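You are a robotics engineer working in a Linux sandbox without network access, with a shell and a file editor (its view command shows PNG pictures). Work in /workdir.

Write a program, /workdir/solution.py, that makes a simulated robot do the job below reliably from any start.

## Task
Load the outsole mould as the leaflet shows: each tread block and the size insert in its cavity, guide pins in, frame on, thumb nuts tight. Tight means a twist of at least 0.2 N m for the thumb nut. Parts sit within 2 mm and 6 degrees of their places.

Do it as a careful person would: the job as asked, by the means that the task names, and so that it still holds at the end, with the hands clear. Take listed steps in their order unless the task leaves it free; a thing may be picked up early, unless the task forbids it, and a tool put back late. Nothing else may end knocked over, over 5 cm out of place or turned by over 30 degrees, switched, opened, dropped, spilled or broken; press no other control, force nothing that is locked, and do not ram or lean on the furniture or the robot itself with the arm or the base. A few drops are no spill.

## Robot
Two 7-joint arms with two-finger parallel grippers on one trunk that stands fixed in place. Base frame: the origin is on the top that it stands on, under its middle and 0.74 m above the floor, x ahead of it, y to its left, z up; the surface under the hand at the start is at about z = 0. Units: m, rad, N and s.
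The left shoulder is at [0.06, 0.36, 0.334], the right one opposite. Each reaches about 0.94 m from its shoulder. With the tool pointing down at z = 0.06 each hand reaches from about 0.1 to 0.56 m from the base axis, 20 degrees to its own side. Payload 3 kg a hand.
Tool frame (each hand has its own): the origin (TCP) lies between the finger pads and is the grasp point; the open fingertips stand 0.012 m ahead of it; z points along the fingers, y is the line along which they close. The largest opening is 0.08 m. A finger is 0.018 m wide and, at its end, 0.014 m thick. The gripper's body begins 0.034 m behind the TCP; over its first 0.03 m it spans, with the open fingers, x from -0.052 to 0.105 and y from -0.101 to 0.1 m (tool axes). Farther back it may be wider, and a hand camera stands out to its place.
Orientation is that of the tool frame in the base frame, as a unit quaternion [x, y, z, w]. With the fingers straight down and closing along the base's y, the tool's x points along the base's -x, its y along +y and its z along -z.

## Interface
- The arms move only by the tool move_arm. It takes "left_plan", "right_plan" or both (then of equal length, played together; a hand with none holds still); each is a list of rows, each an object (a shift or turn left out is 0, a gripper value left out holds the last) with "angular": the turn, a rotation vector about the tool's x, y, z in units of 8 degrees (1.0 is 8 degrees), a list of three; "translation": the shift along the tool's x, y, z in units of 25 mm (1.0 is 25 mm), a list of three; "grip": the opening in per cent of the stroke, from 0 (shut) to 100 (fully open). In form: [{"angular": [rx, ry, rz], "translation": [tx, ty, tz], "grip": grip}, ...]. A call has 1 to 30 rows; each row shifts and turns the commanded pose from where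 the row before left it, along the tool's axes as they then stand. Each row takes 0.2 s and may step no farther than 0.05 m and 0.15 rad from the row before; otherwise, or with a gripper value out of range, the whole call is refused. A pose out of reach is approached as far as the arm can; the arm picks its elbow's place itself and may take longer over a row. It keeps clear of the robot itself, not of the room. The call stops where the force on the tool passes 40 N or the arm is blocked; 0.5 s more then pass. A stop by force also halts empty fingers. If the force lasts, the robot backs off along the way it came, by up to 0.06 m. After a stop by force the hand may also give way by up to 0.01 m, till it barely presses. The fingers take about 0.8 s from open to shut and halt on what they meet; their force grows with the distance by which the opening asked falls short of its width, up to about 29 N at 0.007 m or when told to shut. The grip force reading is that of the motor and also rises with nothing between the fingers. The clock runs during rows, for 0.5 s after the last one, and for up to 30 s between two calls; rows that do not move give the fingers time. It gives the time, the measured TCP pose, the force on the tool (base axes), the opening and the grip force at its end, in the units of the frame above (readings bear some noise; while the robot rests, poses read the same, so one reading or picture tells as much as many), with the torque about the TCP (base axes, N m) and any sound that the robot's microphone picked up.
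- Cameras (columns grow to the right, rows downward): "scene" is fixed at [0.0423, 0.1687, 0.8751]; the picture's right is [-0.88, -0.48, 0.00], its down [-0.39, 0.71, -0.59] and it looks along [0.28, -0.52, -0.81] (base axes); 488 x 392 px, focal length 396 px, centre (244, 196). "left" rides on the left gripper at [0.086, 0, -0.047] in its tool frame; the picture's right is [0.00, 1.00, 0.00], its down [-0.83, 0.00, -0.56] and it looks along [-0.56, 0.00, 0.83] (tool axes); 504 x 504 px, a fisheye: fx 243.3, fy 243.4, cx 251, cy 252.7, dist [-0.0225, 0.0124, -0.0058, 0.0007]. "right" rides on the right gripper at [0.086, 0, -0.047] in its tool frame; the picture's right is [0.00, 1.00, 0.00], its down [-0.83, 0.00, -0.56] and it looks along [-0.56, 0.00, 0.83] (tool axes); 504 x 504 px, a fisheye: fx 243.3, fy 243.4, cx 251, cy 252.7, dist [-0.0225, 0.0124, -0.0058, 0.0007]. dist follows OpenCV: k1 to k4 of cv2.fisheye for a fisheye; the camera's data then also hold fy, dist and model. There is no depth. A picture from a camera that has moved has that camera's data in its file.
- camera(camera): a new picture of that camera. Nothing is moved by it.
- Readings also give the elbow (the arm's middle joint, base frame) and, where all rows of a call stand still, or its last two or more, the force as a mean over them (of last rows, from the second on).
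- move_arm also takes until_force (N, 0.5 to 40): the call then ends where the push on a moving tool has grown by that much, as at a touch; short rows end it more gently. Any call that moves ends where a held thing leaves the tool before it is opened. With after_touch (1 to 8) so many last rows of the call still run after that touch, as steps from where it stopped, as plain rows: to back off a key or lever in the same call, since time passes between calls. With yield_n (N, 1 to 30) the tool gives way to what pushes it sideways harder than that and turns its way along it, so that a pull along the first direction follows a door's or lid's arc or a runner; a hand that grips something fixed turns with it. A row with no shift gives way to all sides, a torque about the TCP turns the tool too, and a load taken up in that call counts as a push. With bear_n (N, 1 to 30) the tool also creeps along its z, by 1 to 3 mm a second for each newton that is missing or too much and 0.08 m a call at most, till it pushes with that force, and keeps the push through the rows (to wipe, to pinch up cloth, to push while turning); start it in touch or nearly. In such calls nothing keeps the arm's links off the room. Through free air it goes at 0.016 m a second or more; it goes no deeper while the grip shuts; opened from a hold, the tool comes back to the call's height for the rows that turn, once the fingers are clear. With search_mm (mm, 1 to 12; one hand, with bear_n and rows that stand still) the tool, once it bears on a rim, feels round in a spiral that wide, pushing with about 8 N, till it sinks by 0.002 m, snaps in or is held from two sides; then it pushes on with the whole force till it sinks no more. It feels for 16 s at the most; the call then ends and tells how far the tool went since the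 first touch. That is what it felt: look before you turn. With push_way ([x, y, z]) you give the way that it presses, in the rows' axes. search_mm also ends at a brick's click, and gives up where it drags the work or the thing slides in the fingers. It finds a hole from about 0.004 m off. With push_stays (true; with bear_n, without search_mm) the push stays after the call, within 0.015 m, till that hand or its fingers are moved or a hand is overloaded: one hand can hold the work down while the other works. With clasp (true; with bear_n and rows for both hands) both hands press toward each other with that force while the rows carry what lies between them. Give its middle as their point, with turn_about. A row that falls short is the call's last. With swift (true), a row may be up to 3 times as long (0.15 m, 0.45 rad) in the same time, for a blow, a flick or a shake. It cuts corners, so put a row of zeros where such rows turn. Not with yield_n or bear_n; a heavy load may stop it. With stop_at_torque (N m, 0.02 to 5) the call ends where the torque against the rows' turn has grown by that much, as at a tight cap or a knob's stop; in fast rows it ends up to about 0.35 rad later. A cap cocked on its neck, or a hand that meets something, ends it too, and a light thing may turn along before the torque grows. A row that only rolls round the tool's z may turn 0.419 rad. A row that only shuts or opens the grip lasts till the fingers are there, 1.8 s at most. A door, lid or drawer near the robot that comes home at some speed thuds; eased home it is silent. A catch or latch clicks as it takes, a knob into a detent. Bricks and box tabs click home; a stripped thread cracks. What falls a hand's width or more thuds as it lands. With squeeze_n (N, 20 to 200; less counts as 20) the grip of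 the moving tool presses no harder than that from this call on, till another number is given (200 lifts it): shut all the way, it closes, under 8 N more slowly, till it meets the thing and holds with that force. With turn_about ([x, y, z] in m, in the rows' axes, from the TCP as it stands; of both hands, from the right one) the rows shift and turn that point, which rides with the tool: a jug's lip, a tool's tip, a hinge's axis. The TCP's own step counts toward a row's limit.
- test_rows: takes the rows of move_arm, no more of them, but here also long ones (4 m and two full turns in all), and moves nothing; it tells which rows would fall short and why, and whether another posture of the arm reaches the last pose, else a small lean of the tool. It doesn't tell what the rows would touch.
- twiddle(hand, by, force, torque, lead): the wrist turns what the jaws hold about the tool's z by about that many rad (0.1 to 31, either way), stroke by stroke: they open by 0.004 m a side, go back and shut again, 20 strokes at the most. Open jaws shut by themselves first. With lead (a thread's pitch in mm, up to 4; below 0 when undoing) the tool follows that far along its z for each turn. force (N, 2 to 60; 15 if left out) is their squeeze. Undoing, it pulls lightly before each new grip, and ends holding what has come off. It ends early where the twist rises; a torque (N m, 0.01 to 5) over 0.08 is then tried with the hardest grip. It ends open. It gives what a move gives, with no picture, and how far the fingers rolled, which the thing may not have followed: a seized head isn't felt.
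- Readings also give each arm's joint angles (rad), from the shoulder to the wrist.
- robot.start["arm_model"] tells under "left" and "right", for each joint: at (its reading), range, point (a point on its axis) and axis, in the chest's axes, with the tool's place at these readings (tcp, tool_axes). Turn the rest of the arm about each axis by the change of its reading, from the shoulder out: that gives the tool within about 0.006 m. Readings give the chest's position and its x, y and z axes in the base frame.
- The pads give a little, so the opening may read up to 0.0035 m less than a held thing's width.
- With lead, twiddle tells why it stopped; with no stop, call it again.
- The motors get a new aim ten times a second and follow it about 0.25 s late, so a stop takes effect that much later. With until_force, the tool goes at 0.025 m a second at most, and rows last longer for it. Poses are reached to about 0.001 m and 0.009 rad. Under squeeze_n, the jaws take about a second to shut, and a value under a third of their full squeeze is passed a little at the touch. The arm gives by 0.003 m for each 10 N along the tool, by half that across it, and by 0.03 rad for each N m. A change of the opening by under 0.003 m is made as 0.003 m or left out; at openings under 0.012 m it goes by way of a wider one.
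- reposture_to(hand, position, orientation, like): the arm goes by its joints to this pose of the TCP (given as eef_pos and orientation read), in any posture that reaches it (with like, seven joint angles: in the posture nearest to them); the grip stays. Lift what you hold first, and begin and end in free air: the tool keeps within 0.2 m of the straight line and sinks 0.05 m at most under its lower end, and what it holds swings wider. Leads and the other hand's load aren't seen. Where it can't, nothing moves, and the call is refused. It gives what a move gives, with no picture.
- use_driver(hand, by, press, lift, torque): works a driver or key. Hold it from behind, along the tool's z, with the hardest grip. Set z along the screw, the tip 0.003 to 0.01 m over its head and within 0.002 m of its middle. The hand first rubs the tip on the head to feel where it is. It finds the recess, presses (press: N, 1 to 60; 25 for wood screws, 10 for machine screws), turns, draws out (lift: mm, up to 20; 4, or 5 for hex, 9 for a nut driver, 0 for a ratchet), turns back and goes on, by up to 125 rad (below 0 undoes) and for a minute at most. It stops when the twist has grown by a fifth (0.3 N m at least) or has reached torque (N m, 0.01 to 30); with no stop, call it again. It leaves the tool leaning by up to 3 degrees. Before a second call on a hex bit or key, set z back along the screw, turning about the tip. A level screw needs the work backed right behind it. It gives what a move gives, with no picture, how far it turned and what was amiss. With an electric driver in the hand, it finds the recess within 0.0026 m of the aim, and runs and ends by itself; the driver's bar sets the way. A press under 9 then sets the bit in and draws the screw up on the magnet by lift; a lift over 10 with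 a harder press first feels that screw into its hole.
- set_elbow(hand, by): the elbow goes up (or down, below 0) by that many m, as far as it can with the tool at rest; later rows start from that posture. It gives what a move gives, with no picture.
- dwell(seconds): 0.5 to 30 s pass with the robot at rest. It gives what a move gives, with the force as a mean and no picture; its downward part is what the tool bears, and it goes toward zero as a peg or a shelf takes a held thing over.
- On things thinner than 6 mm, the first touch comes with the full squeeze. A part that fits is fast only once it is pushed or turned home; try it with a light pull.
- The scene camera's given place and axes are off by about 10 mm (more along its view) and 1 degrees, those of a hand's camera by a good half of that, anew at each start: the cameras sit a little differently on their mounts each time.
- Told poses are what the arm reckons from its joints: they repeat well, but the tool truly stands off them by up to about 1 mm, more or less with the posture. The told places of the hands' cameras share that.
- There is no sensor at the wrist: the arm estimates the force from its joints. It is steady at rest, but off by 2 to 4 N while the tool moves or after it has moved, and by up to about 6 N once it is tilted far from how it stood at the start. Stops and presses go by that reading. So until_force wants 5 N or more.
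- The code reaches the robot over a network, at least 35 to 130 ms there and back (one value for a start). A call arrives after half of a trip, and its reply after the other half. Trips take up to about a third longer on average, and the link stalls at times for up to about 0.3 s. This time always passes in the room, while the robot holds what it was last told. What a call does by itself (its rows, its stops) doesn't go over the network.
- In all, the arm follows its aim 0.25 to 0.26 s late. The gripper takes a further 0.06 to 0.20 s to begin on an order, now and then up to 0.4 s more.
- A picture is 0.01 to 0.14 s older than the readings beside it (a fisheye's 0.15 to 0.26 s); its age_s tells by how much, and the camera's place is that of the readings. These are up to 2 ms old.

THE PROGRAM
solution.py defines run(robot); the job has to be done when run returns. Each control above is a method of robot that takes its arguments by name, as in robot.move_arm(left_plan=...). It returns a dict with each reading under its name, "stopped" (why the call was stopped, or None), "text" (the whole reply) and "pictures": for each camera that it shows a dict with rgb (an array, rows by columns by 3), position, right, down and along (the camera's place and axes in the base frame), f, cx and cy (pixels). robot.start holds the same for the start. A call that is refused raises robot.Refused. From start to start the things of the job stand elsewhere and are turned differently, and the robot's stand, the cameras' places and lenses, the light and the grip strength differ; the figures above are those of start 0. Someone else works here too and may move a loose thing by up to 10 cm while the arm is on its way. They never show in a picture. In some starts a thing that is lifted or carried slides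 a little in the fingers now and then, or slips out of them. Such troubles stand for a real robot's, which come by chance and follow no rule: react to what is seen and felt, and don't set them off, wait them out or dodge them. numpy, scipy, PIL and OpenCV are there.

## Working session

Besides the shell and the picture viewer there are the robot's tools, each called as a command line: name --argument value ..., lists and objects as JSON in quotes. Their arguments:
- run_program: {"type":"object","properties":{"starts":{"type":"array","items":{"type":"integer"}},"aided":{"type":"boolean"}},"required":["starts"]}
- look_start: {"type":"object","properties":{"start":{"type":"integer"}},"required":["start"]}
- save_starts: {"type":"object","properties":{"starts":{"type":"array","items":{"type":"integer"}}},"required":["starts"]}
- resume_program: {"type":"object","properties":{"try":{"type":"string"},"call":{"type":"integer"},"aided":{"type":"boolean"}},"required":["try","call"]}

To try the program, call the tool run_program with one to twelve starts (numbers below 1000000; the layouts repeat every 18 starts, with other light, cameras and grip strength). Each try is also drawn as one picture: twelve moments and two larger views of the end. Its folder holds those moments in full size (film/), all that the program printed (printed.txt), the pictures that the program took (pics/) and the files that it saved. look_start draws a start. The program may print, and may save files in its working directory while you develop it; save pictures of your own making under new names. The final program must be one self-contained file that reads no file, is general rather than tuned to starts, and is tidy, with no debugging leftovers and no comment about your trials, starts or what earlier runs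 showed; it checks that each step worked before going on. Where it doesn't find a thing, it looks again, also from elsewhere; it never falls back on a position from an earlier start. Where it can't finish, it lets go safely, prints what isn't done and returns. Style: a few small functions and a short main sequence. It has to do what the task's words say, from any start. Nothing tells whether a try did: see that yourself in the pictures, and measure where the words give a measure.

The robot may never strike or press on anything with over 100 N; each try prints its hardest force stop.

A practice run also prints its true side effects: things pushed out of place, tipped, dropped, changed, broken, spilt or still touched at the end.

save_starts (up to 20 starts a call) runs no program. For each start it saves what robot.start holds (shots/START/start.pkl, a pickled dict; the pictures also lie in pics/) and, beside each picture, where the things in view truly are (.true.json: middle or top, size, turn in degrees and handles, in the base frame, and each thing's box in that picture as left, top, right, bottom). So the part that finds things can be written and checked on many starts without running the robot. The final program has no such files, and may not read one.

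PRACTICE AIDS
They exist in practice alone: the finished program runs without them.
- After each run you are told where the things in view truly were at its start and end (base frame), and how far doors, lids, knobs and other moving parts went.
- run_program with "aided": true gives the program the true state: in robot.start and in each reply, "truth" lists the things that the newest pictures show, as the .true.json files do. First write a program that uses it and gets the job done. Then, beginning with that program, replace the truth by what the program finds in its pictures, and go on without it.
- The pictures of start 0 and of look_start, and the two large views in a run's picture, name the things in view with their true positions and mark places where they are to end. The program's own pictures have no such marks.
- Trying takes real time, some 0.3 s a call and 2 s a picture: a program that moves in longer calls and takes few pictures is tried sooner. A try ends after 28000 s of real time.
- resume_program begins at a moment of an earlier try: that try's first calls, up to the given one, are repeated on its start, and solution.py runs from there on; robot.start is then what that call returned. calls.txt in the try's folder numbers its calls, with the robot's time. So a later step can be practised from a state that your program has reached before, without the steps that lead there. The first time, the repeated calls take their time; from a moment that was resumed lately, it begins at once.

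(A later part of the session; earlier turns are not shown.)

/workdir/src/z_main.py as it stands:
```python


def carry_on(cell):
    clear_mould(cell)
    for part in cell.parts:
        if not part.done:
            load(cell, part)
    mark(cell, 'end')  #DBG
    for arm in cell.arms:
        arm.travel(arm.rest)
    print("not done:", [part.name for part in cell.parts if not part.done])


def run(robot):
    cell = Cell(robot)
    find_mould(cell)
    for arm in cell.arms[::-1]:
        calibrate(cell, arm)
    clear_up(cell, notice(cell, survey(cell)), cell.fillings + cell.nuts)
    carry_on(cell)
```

run_program --starts '[0,1,2,5,6,8,11,12]' --aided true

```text
start 0: the program ran to its end; ended at 1164 s after 635 calls; force stops 2, the hardest at 40 N; side effects: none; picture: runs/019_start0/film.png
truly, at the start (base frame, m): orange tread block middle [0.38, -0.573, 0.01], turned 76.0 degrees; grey tread block middle [0.197, -0.658, 0.01], turned 34.0 degrees; grey tread block middle [0.343, -0.686, 0.01], turned 33.0 degrees; black tread block middle [0.241, -0.119, 0.01], turned 176.0 degrees; black tread block middle [0.143, -0.068, 0.01], turned -166.0 degrees; orange tread block middle [0.529, -0.017, 0.01], turned -140.0 degrees; black tread block middle [0.115, -0.148, 0.01], turned -99.0 degrees; black tread block middle [0.374, -0.107, 0.01], turned -118.0 degrees; orange tread block middle [0.571, -0.644, 0.01], turned 82.0 degrees; brass size insert middle [0.312, -0.09, 0.008], turned -124.0 degrees; blue mould frame middle [0.418, -0.35, 0.016], turned -90.0 degrees; guide pin middle [0.468, -0.058, 0.027], turned 90.0 degrees; guide pin middle [0.468, -0.642, 0.027], turned 90.0 degrees; thumb nut middle [0.181, -0.147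, 0.009], turned -23.0 degrees; thumb nut middle [0.293, -0.675, 0.013], turned 90.0 degrees; leaflet middle [0.599, -0.377, 0.133], turned -91.0 degrees
truly, at the end (base frame, m): orange tread block middle [0.397, -0.703, 0.01], turned -101.0 degrees; black tread block middle [0.225, -0.433, 0.024], turned -90.0 degrees; grey tread block middle [0.128, -0.565, 0.011], turned -128.0 degrees; grey tread block middle [0.344, -0.688, 0.01], turned 35.0 degrees; black tread block middle [0.268, -0.399, 0.024], turned -90.0 degrees; black tread block middle [0.323, -0.661, 0.011], turned 35.0 degrees; orange tread block middle [0.263, -0.361, 0.024], turned -90.0 degrees; grey tread block middle [0.228, -0.281, 0.024], turned -90.0 degrees; black tread block middle [0.26, -0.281, 0.024], turned -90.0 degrees; black tread block middle [0.227, -0.242, 0.024], turned -91.0 degrees; orange tread block middle [0.261, -0.244, 0.027], turned -88.0 degrees; brass size insert middle [0.242, -0.32, 0.022], turned -90.0 degrees; blue mould frame middle [0.245, -0.351, 0.024], turned -90.0 degrees; guide pin middle [0.296, -0.22, 0.026], turned -52.0 degrees; guide pin middle [0.269, -0.482, 0.033], turned -83.0 degrees; thumb nut middle [0.301, -0.345, 0.038], turned -93.0 degrees
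end call 634 t 1161
not done: ['near waist block', 'near ball block', 'far front block', 'toe block', 'toe guide pin', 'near thumb nut']
 real 2138 s, in calls 1545 s

start 1: the program ran to its end; ended at 761 s after 517 calls; force stops 0; side effects: none; picture: runs/019_start1/film.png
truly, at the start (base frame, m): orange tread block middle [0.129, -0.643, 0.01], turned 180.0 degrees; black tread block middle [0.535, -0.649, 0.01], turned -82.0 degrees; grey tread block middle [0.341, -0.609, 0.01], turned -117.0 degrees; grey tread block middle [0.259, -0.572, 0.01], turned -93.0 degrees; black tread block middle [0.293, -0.115, 0.01], turned -60.0 degrees; orange tread block middle [0.384, -0.041, 0.01], turned -125.0 degrees; grey tread block middle [0.407, -0.651, 0.01], turned -84.0 degrees; black tread block middle [0.179, -0.049, 0.01], turned -141.0 degrees; black tread block middle [0.378, -0.137, 0.01], turned 118.0 degrees; orange tread block middle [0.119, -0.56, 0.01], turned -37.0 degrees; brass size insert middle [0.434, -0.163, 0.008], turned -3.0 degrees; blue mould frame middle [0.418, -0.35, 0.016], turned -90.0 degrees; guide pin middle [0.468, -0.058, 0.027], turned 90.0 degrees; guide pin middle [0.468, -0.642, 0.027], turned 90.0 degrees; thumb nut middle [0.555, -0.026, 0.009], turned 145.0 degrees; thumb nut middle [0.411, -0.463, 0.013], turned 127.0 degrees
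truly, at the end (base frame, m): orange tread block middle [0.25, -0.464, 0.024], turned -90.0 degrees; black tread block middle [0.535, -0.649, 0.01], turned -82.0 degrees; grey tread block middle [0.341, -0.609, 0.01], turned -117.0 degrees; grey tread block middle [0.259, -0.572, 0.01], turned -93.0 degrees; black tread block middle [0.081, -0.198, 0.01], turned -141.0 degrees; black tread block middle [0.293, -0.115, 0.01], turned -60.0 degrees; orange tread block middle [0.08, -0.698, 0.012], turned -95.0 degrees; grey tread block middle [0.228, -0.28, 0.024], turned -90.0 degrees; black tread block middle [0.261, -0.281, 0.024], turned -90.0 degrees; black tread block middle [0.227, -0.243, 0.024], turned -90.0 degrees; orange tread block middle [0.26, -0.242, 0.024], turned -90.0 degrees; brass size insert middle [0.242, -0.32, 0.022], turned -90.0 degrees; blue mould frame middle [0.418, -0.35, 0.016], turned -90.0 degrees; guide pin middle [0.296, -0.22, 0.026], turned -10.0 degrees; guide pin middle [0.53, -0.038, 0.014], turned -151.0 degrees; thumb nut middle [0.555, -0.026, 0.009], turned 145.0 degrees
end call 515 t 754
not done: ['near breast block', 'far waist block', 'far ball block', 'near waist block', 'near ball block', 'far front block', 'near front block', 'toe guide pin', 'frame', 'far thumb nut', 'near thumb nut']
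 real 1615 s, in calls 987 s

start 2: the program ran to its end; ended at 1132 s after 709 calls; force stops 0; side effects: none; picture: runs/019_start2/film.png
truly, at the start (base frame, m): orange tread block middle [0.393, -0.561, 0.01], turned -152.0 degrees; black tread block middle [0.415, -0.686, 0.01], turned -68.0 degrees; grey tread block middle [0.082, -0.668, 0.01], turned 180.0 degrees; grey tread block middle [0.056, -0.588, 0.01], turned -104.0 degrees; black tread block middle [0.222, -0.1, 0.01], turned 51.0 degrees; orange tread block middle [0.323, -0.015, 0.01], turned -20.0 degrees; grey tread block middle [0.24, -0.609, 0.01], turned -144.0 degrees; black tread block middle [0.13, -0.14, 0.01], turned -99.0 degrees; black tread block middle [0.402, -0.138, 0.01], turned -134.0 degrees; orange tread block middle [0.126, -0.579, 0.01], turned -145.0 degrees; brass size insert middle [0.129, -0.226, 0.008], turned 74.0 degrees; blue mould frame middle [0.412, -0.353, 0.016], turned -90.0 degrees; guide pin middle [0.468, -0.058, 0.027], turned 90.0 degrees; guide pin middle [0.468, -0.642, 0.027], turned 90.0 degrees; thumb nut middle [0.417, -0.243, 0.013], turned -4.0 degrees; thumb nut middle [0.346, -0.696, 0.009], turned 17.0 degrees
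truly, at the end (base frame, m): orange tread block middle [0.357, -0.679, 0.011], turned -13.0 degrees; black tread block middle [0.439, -0.527, 0.011], turned -143.0 degrees; grey tread block middle [0.267, -0.432, 0.024], turned -90.0 degrees; grey tread block middle [0.056, -0.588, 0.01], turned -104.0 degrees; black tread block middle [0.267, -0.398, 0.024], turned -90.0 degrees; black tread block middle [0.076, -0.7, 0.01], turned -25.0 degrees; orange tread block middle [0.269, -0.119, 0.01], turned 45.0 degrees; grey tread block middle [0.248, -0.059, 0.01], turned 56.0 degrees; black tread block middle [0.261, -0.281, 0.024], turned -90.0 degrees; black tread block middle [0.228, -0.243, 0.024], turned -90.0 degrees; orange tread block middle [0.261, -0.242, 0.024], turned -91.0 degrees; brass size insert middle [0.242, -0.32, 0.022], turned -90.0 degrees; blue mould frame middle [0.412, -0.353, 0.016], turned -90.0 degrees; guide pin middle [0.296, -0.22, 0.026], turned -50.0 degrees; guide pin middle [0.443, -0.63, 0.005], turned 8.0 degrees; thumb nut middle [0.417, -0.243, 0.013], turned -4.0 degrees
    raise Slip(arm)
main.Slip: it slipped out of the right hand
 real 2565 s, in calls 1637 s

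start 5: the program ran to its end; ended at 1079 s after 575 calls; force stops 9, the hardest at 65 N; side effects: none; picture: runs/019_start5/film.png
truly, at the start (base frame, m): orange tread block middle [0.385, -0.407, 0.01], turned 63.0 degrees; black tread block middle [0.266, -0.252, 0.01], turned 74.0 degrees; grey tread block middle [0.09, -0.02, 0.01], turned 160.0 degrees; grey tread block middle [0.083, -0.094, 0.01], turned 47.0 degrees; black tread block middle [0.041, 0.18, 0.01], turned 20.0 degrees; black tread block middle [0.306, 0.184, 0.01], turned -63.0 degrees; orange tread block middle [0.191, 0.189, 0.01], turned 6.0 degrees; grey tread block middle [0.36, -0.311, 0.01], turned 150.0 degrees; black tread block middle [0.156, 0.267, 0.01], turned -100.0 degrees; black tread block middle [0.386, 0.169, 0.01], turned 67.0 degrees; orange tread block middle [0.164, -0.265, 0.01], turned 167.0 degrees; brass size insert middle [0.333, 0.274, 0.008], turned 63.0 degrees; blue mould frame middle [0.405, -0.045, 0.016], turned -89.0 degrees; guide pin middle [0.468, 0.242, 0.027], turned 90.0 degrees; guide pin middle [0.468, -0.342, 0.027], turned 90.0 degrees; thumb nut middle [0.276, 0.182, 0.012], turned -63.0 degrees
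truly, at the end (base frame, m): orange tread block middle [0.499, 0.157, 0.018], turned -57.0 degrees; black tread block middle [0.225, -0.134, 0.024], turned -90.0 degrees; grey tread block middle [0.267, -0.133, 0.024], turned -90.0 degrees; grey tread block middle [0.223, -0.098, 0.024], turned -90.0 degrees; black tread block middle [0.267, -0.099, 0.024], turned -90.0 degrees; black tread block middle [0.224, -0.06, 0.024], turned -90.0 degrees; orange tread block middle [0.263, -0.061, 0.024], turned -90.0 degrees; grey tread block middle [0.229, 0.02, 0.024], turned -90.0 degrees; black tread block middle [0.261, 0.019, 0.024], turned -90.0 degrees; black tread block middle [0.227, 0.057, 0.024], turned -89.0 degrees; orange tread block middle [0.261, 0.057, 0.024], turned -90.0 degrees; brass size insert middle [0.242, -0.02, 0.022], turned -90.0 degrees; blue mould frame middle [0.246, -0.051, 0.029], turned -90.0 degrees; guide pin middle [0.311, 0.09, 0.025], turned -42.0 degrees; guide pin middle [0.195, -0.185, 0.026], turned -27.0 degrees; thumb nut middle [0.189, -0.005, 0.043], turned 103.0 degrees
end call 573 t 1075
not done: ['toe block', 'heel guide pin', 'far thumb nut', 'near thumb nut']
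 real 1960 s, in calls 1355 s

start 6: the program ran to its end; ended at 1287 s after 567 calls; force stops 1, the hardest at 40 N; side effects: none; picture: runs/019_start6/film.png
truly, at the start (base frame, m): orange tread block middle [0.14, -0.155, 0.01], turned -48.0 degrees; black tread block middle [0.3, -0.269, 0.01], turned 18.0 degrees; grey tread block middle [0.384, -0.359, 0.01], turned -33.0 degrees; grey tread block middle [0.133, -0.252, 0.01], turned -176.0 degrees; black tread block middle [0.206, 0.199, 0.01], turned 140.0 degrees; black tread block middle [0.328, 0.194, 0.01], turned -94.0 degrees; orange tread block middle [0.086, -0.008, 0.01], turned -16.0 degrees; grey tread block middle [0.2, -0.272, 0.01], turned 46.0 degrees; black tread block middle [0.202, 0.279, 0.01], turned -76.0 degrees; black tread block middle [0.62, 0.214, 0.01], turned 42.0 degrees; orange tread block middle [0.031, -0.24, 0.01], turned -41.0 degrees; brass size insert middle [0.131, 0.056, 0.008], turned 114.0 degrees; blue mould frame middle [0.418, -0.05, 0.016], turned -90.0 degrees; guide pin middle [0.468, 0.242, 0.027], turned 90.0 degrees; guide pin middle [0.468, -0.342, 0.027], turned 90.0 degrees; thumb nut middle [0.238, 0.194, 0.009], turned 173.0 degrees
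truly, at the end (base frame, m): orange tread block middle [0.25, -0.165, 0.024], turned -90.0 degrees; black tread block middle [0.224, -0.134, 0.024], turned -90.0 degrees; grey tread block middle [0.267, -0.132, 0.024], turned -89.0 degrees; grey tread block middle [0.133, -0.252, 0.01], turned -176.0 degrees; black tread block middle [0.268, -0.098, 0.024], turned -90.0 degrees; black tread block middle [0.224, -0.06, 0.024], turned -89.0 degrees; orange tread block middle [0.129, -0.223, 0.019], turned -87.0 degrees; grey tread block middle [0.228, 0.019, 0.024], turned -90.0 degrees; black tread block middle [0.26, 0.02, 0.024], turned -90.0 degrees; black tread block middle [0.227, 0.057, 0.024], turned -90.0 degrees; orange tread block middle [0.036, -0.241, 0.01], turned -40.0 degrees; brass size insert middle [0.242, -0.02, 0.022], turned -90.0 degrees; blue mould frame middle [0.244, -0.05, 0.024], turned -90.0 degrees; guide pin middle [0.296, 0.08, 0.026], turned 90.0 degrees; guide pin middle [0.195, -0.185, 0.026], turned 50.0 degrees; thumb nut middle [0.301, -0.045, 0.037], turned -68.0 degrees
end call 566 t 1275
not done: ['far heel block', 'far waist block', 'far ball block', 'near waist block', 'near ball block', 'far front block', 'toe guide pin', 'near thumb nut']
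 real 2690 s, in calls 1498 s

start 8: the program ran to its end; ended at 1060 s after 474 calls; force stops 1, the hardest at 40 N; side effects: none; picture: runs/019_start8/film.png
truly, at the start (base frame, m): orange tread block middle [0.107, -0.041, 0.01], turned 26.0 degrees; black tread block middle [0.591, -0.377, 0.01], turned 104.0 degrees; grey tread block middle [0.112, -0.162, 0.01], turned -172.0 degrees; grey tread block middle [0.35, -0.391, 0.01], turned 174.0 degrees; black tread block middle [0.277, 0.247, 0.01], turned 17.0 degrees; black tread block middle [0.203, 0.155, 0.01], turned -83.0 degrees; orange tread block middle [0.57, 0.251, 0.01], turned 175.0 degrees; grey tread block middle [0.449, -0.429, 0.01], turned -128.0 degrees; black tread block middle [0.097, 0.038, 0.01], turned -67.0 degrees; black tread block middle [0.023, 0.162, 0.01], turned 130.0 degrees; orange tread block middle [0.333, -0.256, 0.01], turned -109.0 degrees; brass size insert middle [0.359, 0.277, 0.008], turned 19.0 degrees; blue mould frame middle [0.418, -0.05, 0.016], turned -90.0 degrees; guide pin middle [0.468, 0.242, 0.027], turned 90.0 degrees; guide pin middle [0.468, -0.342, 0.027], turned 90.0 degrees; thumb nut middle [0.206, 0.125, 0.01], turned 146.0 degrees
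truly, at the end (base frame, m): orange tread block middle [0.25, -0.164, 0.024], turned -90.0 degrees; black tread block middle [0.225, -0.133, 0.024], turned -90.0 degrees; grey tread block middle [0.267, -0.132, 0.024], turned -90.0 degrees; grey tread block middle [0.223, -0.098, 0.024], turned -90.0 degrees; black tread block middle [0.268, -0.099, 0.024], turned -90.0 degrees; black tread block middle [0.224, -0.06, 0.024], turned -90.0 degrees; orange tread block middle [0.264, -0.061, 0.024], turned -90.0 degrees; grey tread block middle [0.228, 0.02, 0.024], turned -90.0 degrees; black tread block middle [0.261, 0.019, 0.024], turned -90.0 degrees; black tread block middle [0.227, 0.058, 0.024], turned -90.0 degrees; orange tread block middle [0.261, 0.057, 0.024], turned -90.0 degrees; brass size insert middle [0.242, -0.02, 0.022], turned -90.0 degrees; blue mould frame middle [0.246, -0.05, 0.024], turned -90.0 degrees; guide pin middle [0.296, 0.08, 0.026], turned 150.0 degrees; guide pin middle [0.195, -0.185, 0.026], turned 50.0 degrees; thumb nut middle [0.203, 0.121, 0.012], turned 156.0 degrees
end call 472 t 1047
not done: ['far heel block', 'near front block', 'near thumb nut']
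 real 2069 s, in calls 1219 s

start 11: the program ran to its end; ended at 957 s after 494 calls; force stops 0; side effects: none; picture: runs/019_start11/film.png
truly, at the start (base frame, m): orange tread block middle [0.399, -0.566, 0.01], turned -151.0 degrees; black tread block middle [0.389, -0.679, 0.01], turned 118.0 degrees; grey tread block middle [0.031, -0.576, 0.01], turned 179.0 degrees; grey tread block middle [0.169, -0.564, 0.01], turned -98.0 degrees; black tread block middle [0.211, -0.059, 0.01], turned -12.0 degrees; black tread block middle [0.207, -0.142, 0.01], turned -112.0 degrees; orange tread block middle [0.086, -0.227, 0.01], turned 13.0 degrees; grey tread block middle [0.219, -0.654, 0.01], turned -48.0 degrees; black tread block middle [0.292, -0.041, 0.01], turned -116.0 degrees; orange tread block middle [0.288, -0.587, 0.01], turned -79.0 degrees; brass size insert middle [0.564, -0.06, 0.008], turned 17.0 degrees; blue mould frame middle [0.418, -0.35, 0.016], turned -90.0 degrees; guide pin middle [0.468, -0.058, 0.027], turned 90.0 degrees; guide pin middle [0.468, -0.642, 0.027], turned 90.0 degrees; thumb nut middle [0.227, -0.245, 0.027], turned 42.0 degrees; thumb nut middle [0.191, -0.526, 0.009], turned -157.0 degrees
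truly, at the end (base frame, m): orange tread block middle [0.399, -0.566, 0.01], turned -153.0 degrees; black tread block middle [0.401, -0.532, 0.017], turned 44.0 degrees; grey tread block middle [0.268, -0.432, 0.024], turned -90.0 degrees; grey tread block middle [0.223, -0.398, 0.024], turned -90.0 degrees; black tread block middle [0.268, -0.398, 0.024], turned -90.0 degrees; black tread block middle [0.224, -0.36, 0.024], turned -90.0 degrees; orange tread block middle [0.094, -0.229, 0.01], turned 1.0 degrees; grey tread block middle [0.229, -0.28, 0.024], turned -90.0 degrees; black tread block middle [0.261, -0.281, 0.024], turned -90.0 degrees; black tread block middle [0.307, -0.08, 0.01], turned 0.0 degrees; orange tread block middle [0.261, -0.242, 0.024], turned -91.0 degrees; brass size insert middle [0.642, -0.09, 0.008], turned 14.0 degrees; blue mould frame middle [0.244, -0.35, 0.031], turned -91.0 degrees; guide pin middle [0.296, -0.22, 0.026], turned -50.0 degrees; guide pin middle [0.468, -0.642, 0.027], turned 75.0 degrees; thumb nut middle [0.224, -0.248, 0.027], turned 35.0 degrees
end call 491 t 940
not done: ['size insert', 'near heel block', 'far waist block', 'far ball block', 'near waist block', 'near front block', 'toe block', 'toe guide pin', 'far thumb nut', 'near thumb nut']
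 real 1748 s, in calls 1081 s

start 12: the program ran to its end; ended at 1509 s after 702 calls; force stops 10, the hardest at 45 N; side effects: none; picture: runs/019_start12/film.png
truly, at the start (base frame, m): orange tread block middle [0.629, -0.624, 0.01], turned 51.0 degrees; black tread block middle [0.325, -0.609, 0.01], turned -145.0 degrees; grey tread block middle [0.093, -0.509, 0.01], turned -20.0 degrees; grey tread block middle [0.095, -0.595, 0.01], turned 171.0 degrees; black tread block middle [0.301, -0.112, 0.01], turned 66.0 degrees; black tread block middle [0.399, -0.056, 0.01], turned 80.0 degrees; orange tread block middle [0.273, 0.007, 0.01], turned -44.0 degrees; grey tread block middle [0.257, -0.603, 0.01], turned -85.0 degrees; black tread block middle [0.103, 0.042, 0.01], turned -111.0 degrees; black tread block middle [0.528, -0.038, 0.01], turned -84.0 degrees; orange tread block middle [0.185, -0.545, 0.01], turned -92.0 degrees; brass size insert middle [0.059, -0.158, 0.008], turned -25.0 degrees; blue mould frame middle [0.418, -0.3, 0.016], turned -90.0 degrees; guide pin middle [0.468, -0.008, 0.027], turned 90.0 degrees; guide pin middle [0.468, -0.592, 0.027], turned 90.0 degrees; thumb nut middle [0.419, -0.241, 0.009], turned -120.0 degrees
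truly, at the end (base frame, m): orange tread block middle [0.439, -0.647, 0.013], turned -97.0 degrees; black tread block middle [0.325, -0.61, 0.01], turned -145.0 degrees; grey tread block middle [0.331, -0.582, 0.01], turned 162.0 degrees; grey tread block middle [0.187, -0.57, 0.01], turned -180.0 degrees; black tread block middle [0.268, -0.349, 0.024], turned -90.0 degrees; black tread block middle [0.225, -0.31, 0.024], turned -90.0 degrees; orange tread block middle [-0.021, -0.579, 0.01], turned 141.0 degrees; black tread block middle [0.261, -0.231, 0.024], turned -90.0 degrees; black tread block middle [0.228, -0.193, 0.024], turned -90.0 degrees; orange tread block middle [0.261, -0.192, 0.024], turned -90.0 degrees; brass size insert middle [0.242, -0.27, 0.022], turned -90.0 degrees; blue mould frame middle [0.245, -0.3, 0.024], turned -90.0 degrees; guide pin middle [0.296, -0.17, 0.026], turned -52.0 degrees; guide pin middle [0.279, -0.432, 0.033], turned -89.0 degrees; thumb nut middle [0.301, -0.295, 0.043], turned 173.0 degrees; thumb nut middle [0.222, -0.384, 0.027], turned 12.0 degrees
end call 701 t 1501
not done: ['near breast block', 'far waist block', 'near ball block', 'far front block', 'near front block', 'toe block', 'toe guide pin', 'far thumb nut', 'near thumb nut']
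 real 3443 s, in calls 1803 s
```

```bash
cd /workdir && wc -l src/*.py && cat build.sh
```

```text
  182 src/a_geometry.py
   96 src/b_parts.py
  188 src/c_vision.py
  320 src/d_arms.py
  160 src/e_cell.py
   93 src/f_search.py
  173 src/g_handling.py
  205 src/h_moves.py
   88 src/i_frame.py
   14 src/y_debug.py
   20 src/z_main.py
 1539 total
#!/bin/bash
# build.sh [main-file]: dev build (src + recording harness);  build.sh final: the self-contained file
cd /workdir
if [ "$1" = final ]; then cat src/[a-y]_*.py src/z_main.py | grep -v '#DBG' > solution.py; exit; fi
cat src/[a-y]_*.py ${1:-src/z_main.py} > dev/main.py
cat > solution.py <<'S'
import sys
sys.path.insert(0,'/workdir/dev')
from harness import run
S
```

```bash
cd /workdir && cat src/a_geometry.py src/b_parts.py
```

```text
"""Load the outsole mould: size insert and tread blocks, guide pins, frame, thumb nuts."""
import copy
import itertools
from typing import NamedTuple

import cv2
import numpy as np
from scipy.ndimage import binary_fill_holes
from scipy.optimize import least_squares
from scipy.sparse.csgraph import dijkstra
from scipy.spatial.transform import Rotation

MM = 0.001
X, Y, Z = np.eye(3)


class Trouble(Exception):
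    """A step did not work out."""


class Slip(Trouble):
    """What an arm held has left its fingers."""

    def __init__(self, arm):
        super().__init__(f"it slipped out of the {arm.name} hand")
        self.where = arm.tool[:3, 3]


# ---------------------------------------------------------------- geometry

def dot(a, b):
    return (a * b).sum(-1)


def unit(v):
    return v / (np.linalg.norm(v, axis=-1, keepdims=True) + 1e-12)


def spin(axis, angle):
    return Rotation.from_rotvec(np.multiply.outer(angle, axis)).as_matrix()


def pose(R=np.eye(3), p=(0, 0, 0)):
    T = np.zeros(np.shape(R)[:-2] + (4, 4))
    T[..., :3, :3], T[..., :3, 3], T[..., 3, 3] = R, p, 1
    return T


def shift(x=0.0, y=0.0, z=0.0):
    return pose(p=(x, y, z))


def turn(axis, degrees):
    return pose(spin(axis, np.radians(degrees)))


def nudge(six):
    """The pose for a shift and a rotation vector."""
    return pose(Rotation.from_rotvec(six[3:]).as_matrix(), six[:3])


def as_six(T):
    return np.append(T[:3, 3], Rotation.from_matrix(T[:3, :3]).as_rotvec())


def inv(T):
    return np.linalg.inv(T)


def apply(T, points):
    return points @ T[:3, :3].T + T[:3, 3]


def rotated(R, v):
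    return (R @ v[..., None])[..., 0]


def apart(A, B):
    """Distance (m) and angle (degrees) between two poses."""
    six = as_six(inv(A) @ B)
    return np.linalg.norm(six[:3]), np.degrees(np.linalg.norm(six[3:]))


def heading(T):
    return np.degrees(np.arctan2(T[1, 0], T[0, 0]))


def slant(T):
    return np.degrees(np.arccos(np.clip(T[2, 2], -1, 1)))


def circle(radius, centre=(0, 0), corners=24):
    a = np.linspace(0, 2 * np.pi, corners, endpoint=False)
    return np.column_stack([np.cos(a), np.sin(a)]) * radius + centre


def oblong(length, width, centre=(0, 0), bevel=0.0):
    x, y = length / 2, width / 2
    half = [(x, bevel - y), (x, y - bevel), (x - bevel, y), (bevel - x, y)] if bevel else [(x, -y), (x, y)]
    return np.vstack([half, np.negative(half)]) + centre


def side_normals(outline):
    side = unit(np.roll(outline, -1, 0) - outline)
    return np.column_stack([side[:, 1], -side[:, 0]])


def inset(outline, by):
    after = side_normals(outline)
    before = np.roll(after, 1, 0)
    return outline - by * (before + after) / (1 + dot(before, after))[:, None]


def crosses(pieces, starts, ends):
    """Which of the segments pass through one of the convex pieces (outward normals and their offsets)."""
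    hit = np.zeros(len(starts), bool)
    for normals, offsets in pieces:
        rate = (ends - starts) @ normals.T + 1e-12
        at = (offsets - starts @ normals.T) / rate
        hit |= np.where(rate < 0, at, 0).max(1).clip(0) < np.where(rate > 0, at, 1).min(1).clip(None, 1)
    return hit


def piece_gaps(pieces, balls):
    """For each convex piece, how far the balls (x, y, z, radius) keep from it at least."""
    return np.array([((balls[:, :3] @ normals.T - offsets).max(1) - balls[:, 3]).min() for normals, offsets in pieces])


def raised(outline, z):
    return np.pad(outline, ((0, 0), (0, 1)), constant_values=z)


def layers(outline, low, high, foot=(0, 0), crown=(0, 0)):
    """The rings of an upright convex piece, with chamfers (width, height) at its foot and crown."""
    profile = [(foot[0], low), (0, low + foot[1]), (0, high - crown[1]), (crown[0], high)]
    return np.array([raised(inset(outline, by), z) for by, z in dict.fromkeys(profile)])


class Solid:
    """Convex pieces (stacks of rings) and rims (outline, height, facing), in mm, with points along their edges."""

    def __init__(self, stacks, rims=(), spacing=1.5):
        self.pieces, self.boxes, edges = [], [], []
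        for rings in stacks:
            onward = np.roll(rings, -1, 1)
            sides = unit(np.cross((onward - rings)[:-1], np.diff(rings, axis=0)))
            faces = np.concatenate([[0 * rings[0] - Z], sides, [0 * rings[0] + Z]])
            edges += zip(*(a.reshape(-1, 3) for a in (rings, onward, faces[:-1], faces[1:])))
            edges += zip(*(a.reshape(-1, 3) for a in (rings[:-1], rings[1:], sides, np.roll(sides, 1, 1))))
            low, high = rings.min((0, 1)) * MM, rings.max((0, 1)) * MM
            self.pieces.append((np.vstack([*sides, Z, -Z]), np.append(dot(sides, rings[:-1]) * MM, [high[2], -low[2]])))
            self.boxes.append((shift(*(low + high) / 2), (high - low) / 2))
        for outline, z, facing in rims:
            ring = raised(outline, z)
            edges += [(a, b, facing * Z, facing * Z) for a, b in zip(ring, np.roll(ring, -1, 0))]
        samples = []
        for a, b, face, other in edges:
            count = max(1, int(np.linalg.norm(b - a) / spacing) - 1)
            samples += [((a + (b - a) * (i + 1) / (count + 1)) * MM, unit(b - a), face, other) for i in range(count)]
        self.points, self.ways, self.face, self.other = np.array(samples).transpose(1, 0, 2)
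        self.bend = dot(self.face, self.other)
        self.corners = np.vstack([rings.reshape(-1, 3) for rings in stacks]) * MM
        self.centre = (self.corners.min(0) + self.corners.max(0)) / 2

    def placed(self, T):
        """The convex pieces at a pose."""
        return [(normals @ T[:3, :3].T, offsets + normals @ T[:3, :3].T @ T[:3, 3]) for normals, offsets in self.pieces]

    def lowest(self, T):
        return apply(T, self.corners)[:, 2].min()

    def edges(self, eye):
        """Points on the edges that show from an eye point, and how plainly (outline 1, crease less)."""
        sight = unit(eye - self.points)
        front, back = dot(self.face, sight) > 0, dot(self.other, sight) > 0
        rim, crease = front & (self.bend > 0.9999), front & back & (self.bend < 0.75)
        keep = np.flatnonzero((front != back) | crease | rim)
        points, sight = self.points[keep], sight[keep]
        hidden = crosses(self.pieces, points + sight * 0.4 * MM + 1e-5 * (self.face + self.other)[keep], points + sight)
        backed = crosses(self.pieces, points - sight * 0.4 * MM + 1e-5 * (self.face + self.other)[keep], points - sight)
        weight = np.where(rim[keep] | ~(backed | crease[keep]), 1.0, 0.2)
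        return points[~hidden], self.ways[keep][~hidden], weight[~hidden]


# ---------------------------------------------------------------- the parts and the workplace
# The mould's frame lies on the table under its middle: x runs from heel to toe, y away from the robot.

CAVITIES = {  # in the leaflet's order: step, colour, outline (mm)
    "size insert": (2, "brass", [(-41.4, -20.4), (-18.6, -20.4), (-18.7, 8.2), (-24.9, 14.3), (-41.4, 14.4)]),
    "far heel block": (2, "orange", [(-93.3, -2.4), (-87.8, 33.3), (-107.5, 31.5), (-122.7, 19.1), (-128.0, 1.3)]),
    "far breast block": (2, "black", [(-90.2, -2.1), (-55.2, 4.3), (-48.0, 28.7), (-84.8, 33.3)]),
    "near heel block": (2, "black", [(-122.7, -20.1), (-107.5, -32.5), (-86.0, -34.3), (-93.3, -5.4), (-128.0, -1.7)]),
    "near breast block": (2, "grey", [(-82.8, -34.5), (-49.8, -33.5), (-55.3, 1.2), (-90.2, -5.2)]),
    "far waist block": (3, "orange", [(-4.8, -3.1), (32.2, 7.0), (24.9, 40.0), (-10.3, 28.9)]),
    "far ball block": (3, "black", [(35.3, 7.1), (61.8, -2.0), (70.2, 46.5), (45.3, 46.5), (27.7, 40.9)]),
    "near waist block": (3, "black", [(-12.1, -37.8), (25.7, -45.2), (32.2, 3.9), (-4.7, -6.2)]),
    "near ball block": (3, "grey", [(28.7, -45.7), (45.0, -47.5), (67.4, -42.8), (61.7, -5.1), (35.3, 4.0)]),
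    "far front block": (4, "grey", [(64.9, -2.1), (99.6, 4.2), (96.6, 39.8), (73.2, 46.1)]),
    "near front block": (4, "black", [(70.3, -41.9), (102.4, -30.0), (99.8, 1.2), (64.7, -5.3)]),
    "toe block": (4, "orange", [(105.3, -28.1), (120.8, -16.0), (128.4, 4.2), (122.7, 23.0), (99.8, 38.0)]),
}
PLATE_TOP = 20 * MM
PIN_HOLES, STUDS = [(-130, 51), (135, -50)], [(-5, 56), (-45, -56)]
PLATE = oblong(310, 140, bevel=4)
OPENING = np.array([
    (-131, 0.1), (-124.8, -21.5), (-108.2, -35), (-85.2, -36.4), (-47.5, -35.9), (-13.3, -40.1), (46.1, -49.7),
    (68.8, -45.1), (104.3, -32), (122.8, -17.7), (130.9, 4.5), (124.8, 24.7), (98.8, 41.7), (72.3, 48.9), (45.2, 49.1),
    (-12, 31), (-46.4, 31), (-86.2, 36), (-108.5, 33.9), (-124.8, 20.7)])
MOULD = Solid([layers(PLATE, 0, 20)], [(np.array(c[2]), 20, 1) for c in CAVITIES.values()]
              + [(circle(5.4, hole, 16), 20, 1) for hole in PIN_HOLES], spacing=3)
FRAME = Solid([layers(oblong(310, 140, bevel=6), 0, 8)], [(OPENING, 8, 1)]
              + [(circle(radius, hole, 16), 8, 1) for radius, holes in ((5.65, PIN_HOLES), (5.05, STUDS)) for hole in holes],
              spacing=3)

FRAME_BULK = Solid([layers(np.array([b, a, (a[0], side), (b[0], side)]), 0, 8)
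                    for a, b in zip(OPENING, np.roll(OPENING, -1, 0)) for side in [70 * np.sign(a[0] - b[0])]]
                   + [layers(oblong(25, 140, (x, 0)), 0, 8) for x in (-142.5, 142.5)], spacing=1000)
PIN_STANDS = [(-292, 223, 4), (292, 223, 4)]
FITTINGS = Solid([layers(circle(4.5, stud, 8), 20, 37) for stud in STUDS]
                 + [layers(oblong(112, 36, (x, 223)), 0, 22) for x in (-256, 256)]
                 + [layers(oblong(13, 140, (x, 166)), 0, 12) for x in (-90, 90)], spacing=1000)
LEAFLET = Solid([np.array([raised(oblong(420, 193), 0), raised(oblong(420, 4, (0, 50)), 265)])], spacing=5)
NEIGHBOURS = Solid([layers(np.array([(b, c), (b, d), (a, d), (a, c)]), -100, height) for a, b, c, d, height in (
    (405, 460, -30, 120, 165), (405, 520, -200, -80, 90), (470, 800, -150, 250, 140), (560, 1100, 240, 470, 270),
    (-440, -390, -80, 100, 72), (-470, -378, 135, 220, 50), (-800, -460, -100, 250, 110), (-1100, -520, 240, 470, 270),
    (-2000, 2000, 455, 1000, 2000))], spacing=1000)

DOWN = turn(Y, 180)
MAST = [(turn(Z, yaw), (0.047, 0.0195, 0.08)) for yaw in (0, 45, 90, 135)] + [
    (shift(-0.04, 0, 0.09), (0.105, 0.026, 0.012)), (shift(-0.008, 0, 0.1) @ turn(Y, -13) @ shift(z=0.45), (0.024, 0.02, 0.45))]
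TABLE, CLUTTER = (shift(z=-0.5), (2, 2, 0.5)), (shift(z=-0.45), (2, 2, 0.5))
STROKE = 0.08
BODY_MARGIN, MAST_MARGIN = 0.036, 0.006
GAMMA, DARK, FAINT = 1.6, 0.02, 0.1


class Part:
    """A loose thing: its shape, its place in the mould and where it was last seen.

    It is gripped by the section `handle`, with the fingertips above the height `floor` (all in mm)."""

    def __init__(self, name, colour, solid, place, handle, floor, bulk=None):
        self.name, self.colour, self.solid, self.bulk = name, colour, solid, bulk or solid
        self.place, self.handle, self.floor = shift(*np.multiply(place, MM)), handle * MM, floor * MM
        self.round = len(handle) > 12
        self.core = max(solid.boxes, key=lambda box: box[1].prod())[0][:3, 3]
        self.pose, self.last, self.done = None, None, False

    @property
    def middle(self):
        return apply(self.pose, self.solid.centre)

    def lose(self, near=None):
        """Forget the part's pose but for a hint of where to look."""
        self.last = self.middle if near is None else near
        self.pose, self.done = None, False


def cavity_part(name, colour, outline):
    middle = np.mean(outline, 0)
    body, lug = inset(outline - middle, 0.4), oblong(16, 10, bevel=2)
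    if colour == "brass":
        return Part(name, colour, Solid([layers(body, 0, 16, (1, 2))]), (*middle, 14), body, 8)
    return Part(name, colour, Solid([layers(body, 0, 10, (2, 3.6)), layers(lug, 10, 20)]), (*middle, 14), lug, 11)


def guide_pin(name, hole):
    shaft = circle(5, corners=16)
    return Part(name, "steel", Solid([layers(shaft, 0, 45, (1.5, 3.5), (1.5, 3.5))]), (*hole, 3.5), shaft, 24)


def thumb_nut(name, stud):
    bore, disc = circle(4.3, corners=12), circle(13.5)
    solid = Solid([layers(circle(8), 0, 7), layers(circle(13.1), 7, 18)], [(bore, 18, 1), (bore, 0, -1)])
    return Part(name, "brass", solid, (*stud, 28), disc, 7)


LOOKOUTS = [(-0.3, 0.26), (-0.26, -0.06), (0, -0.12), (0, 0.13), (0.25, -0.06), (0.3, 0.26)]
```

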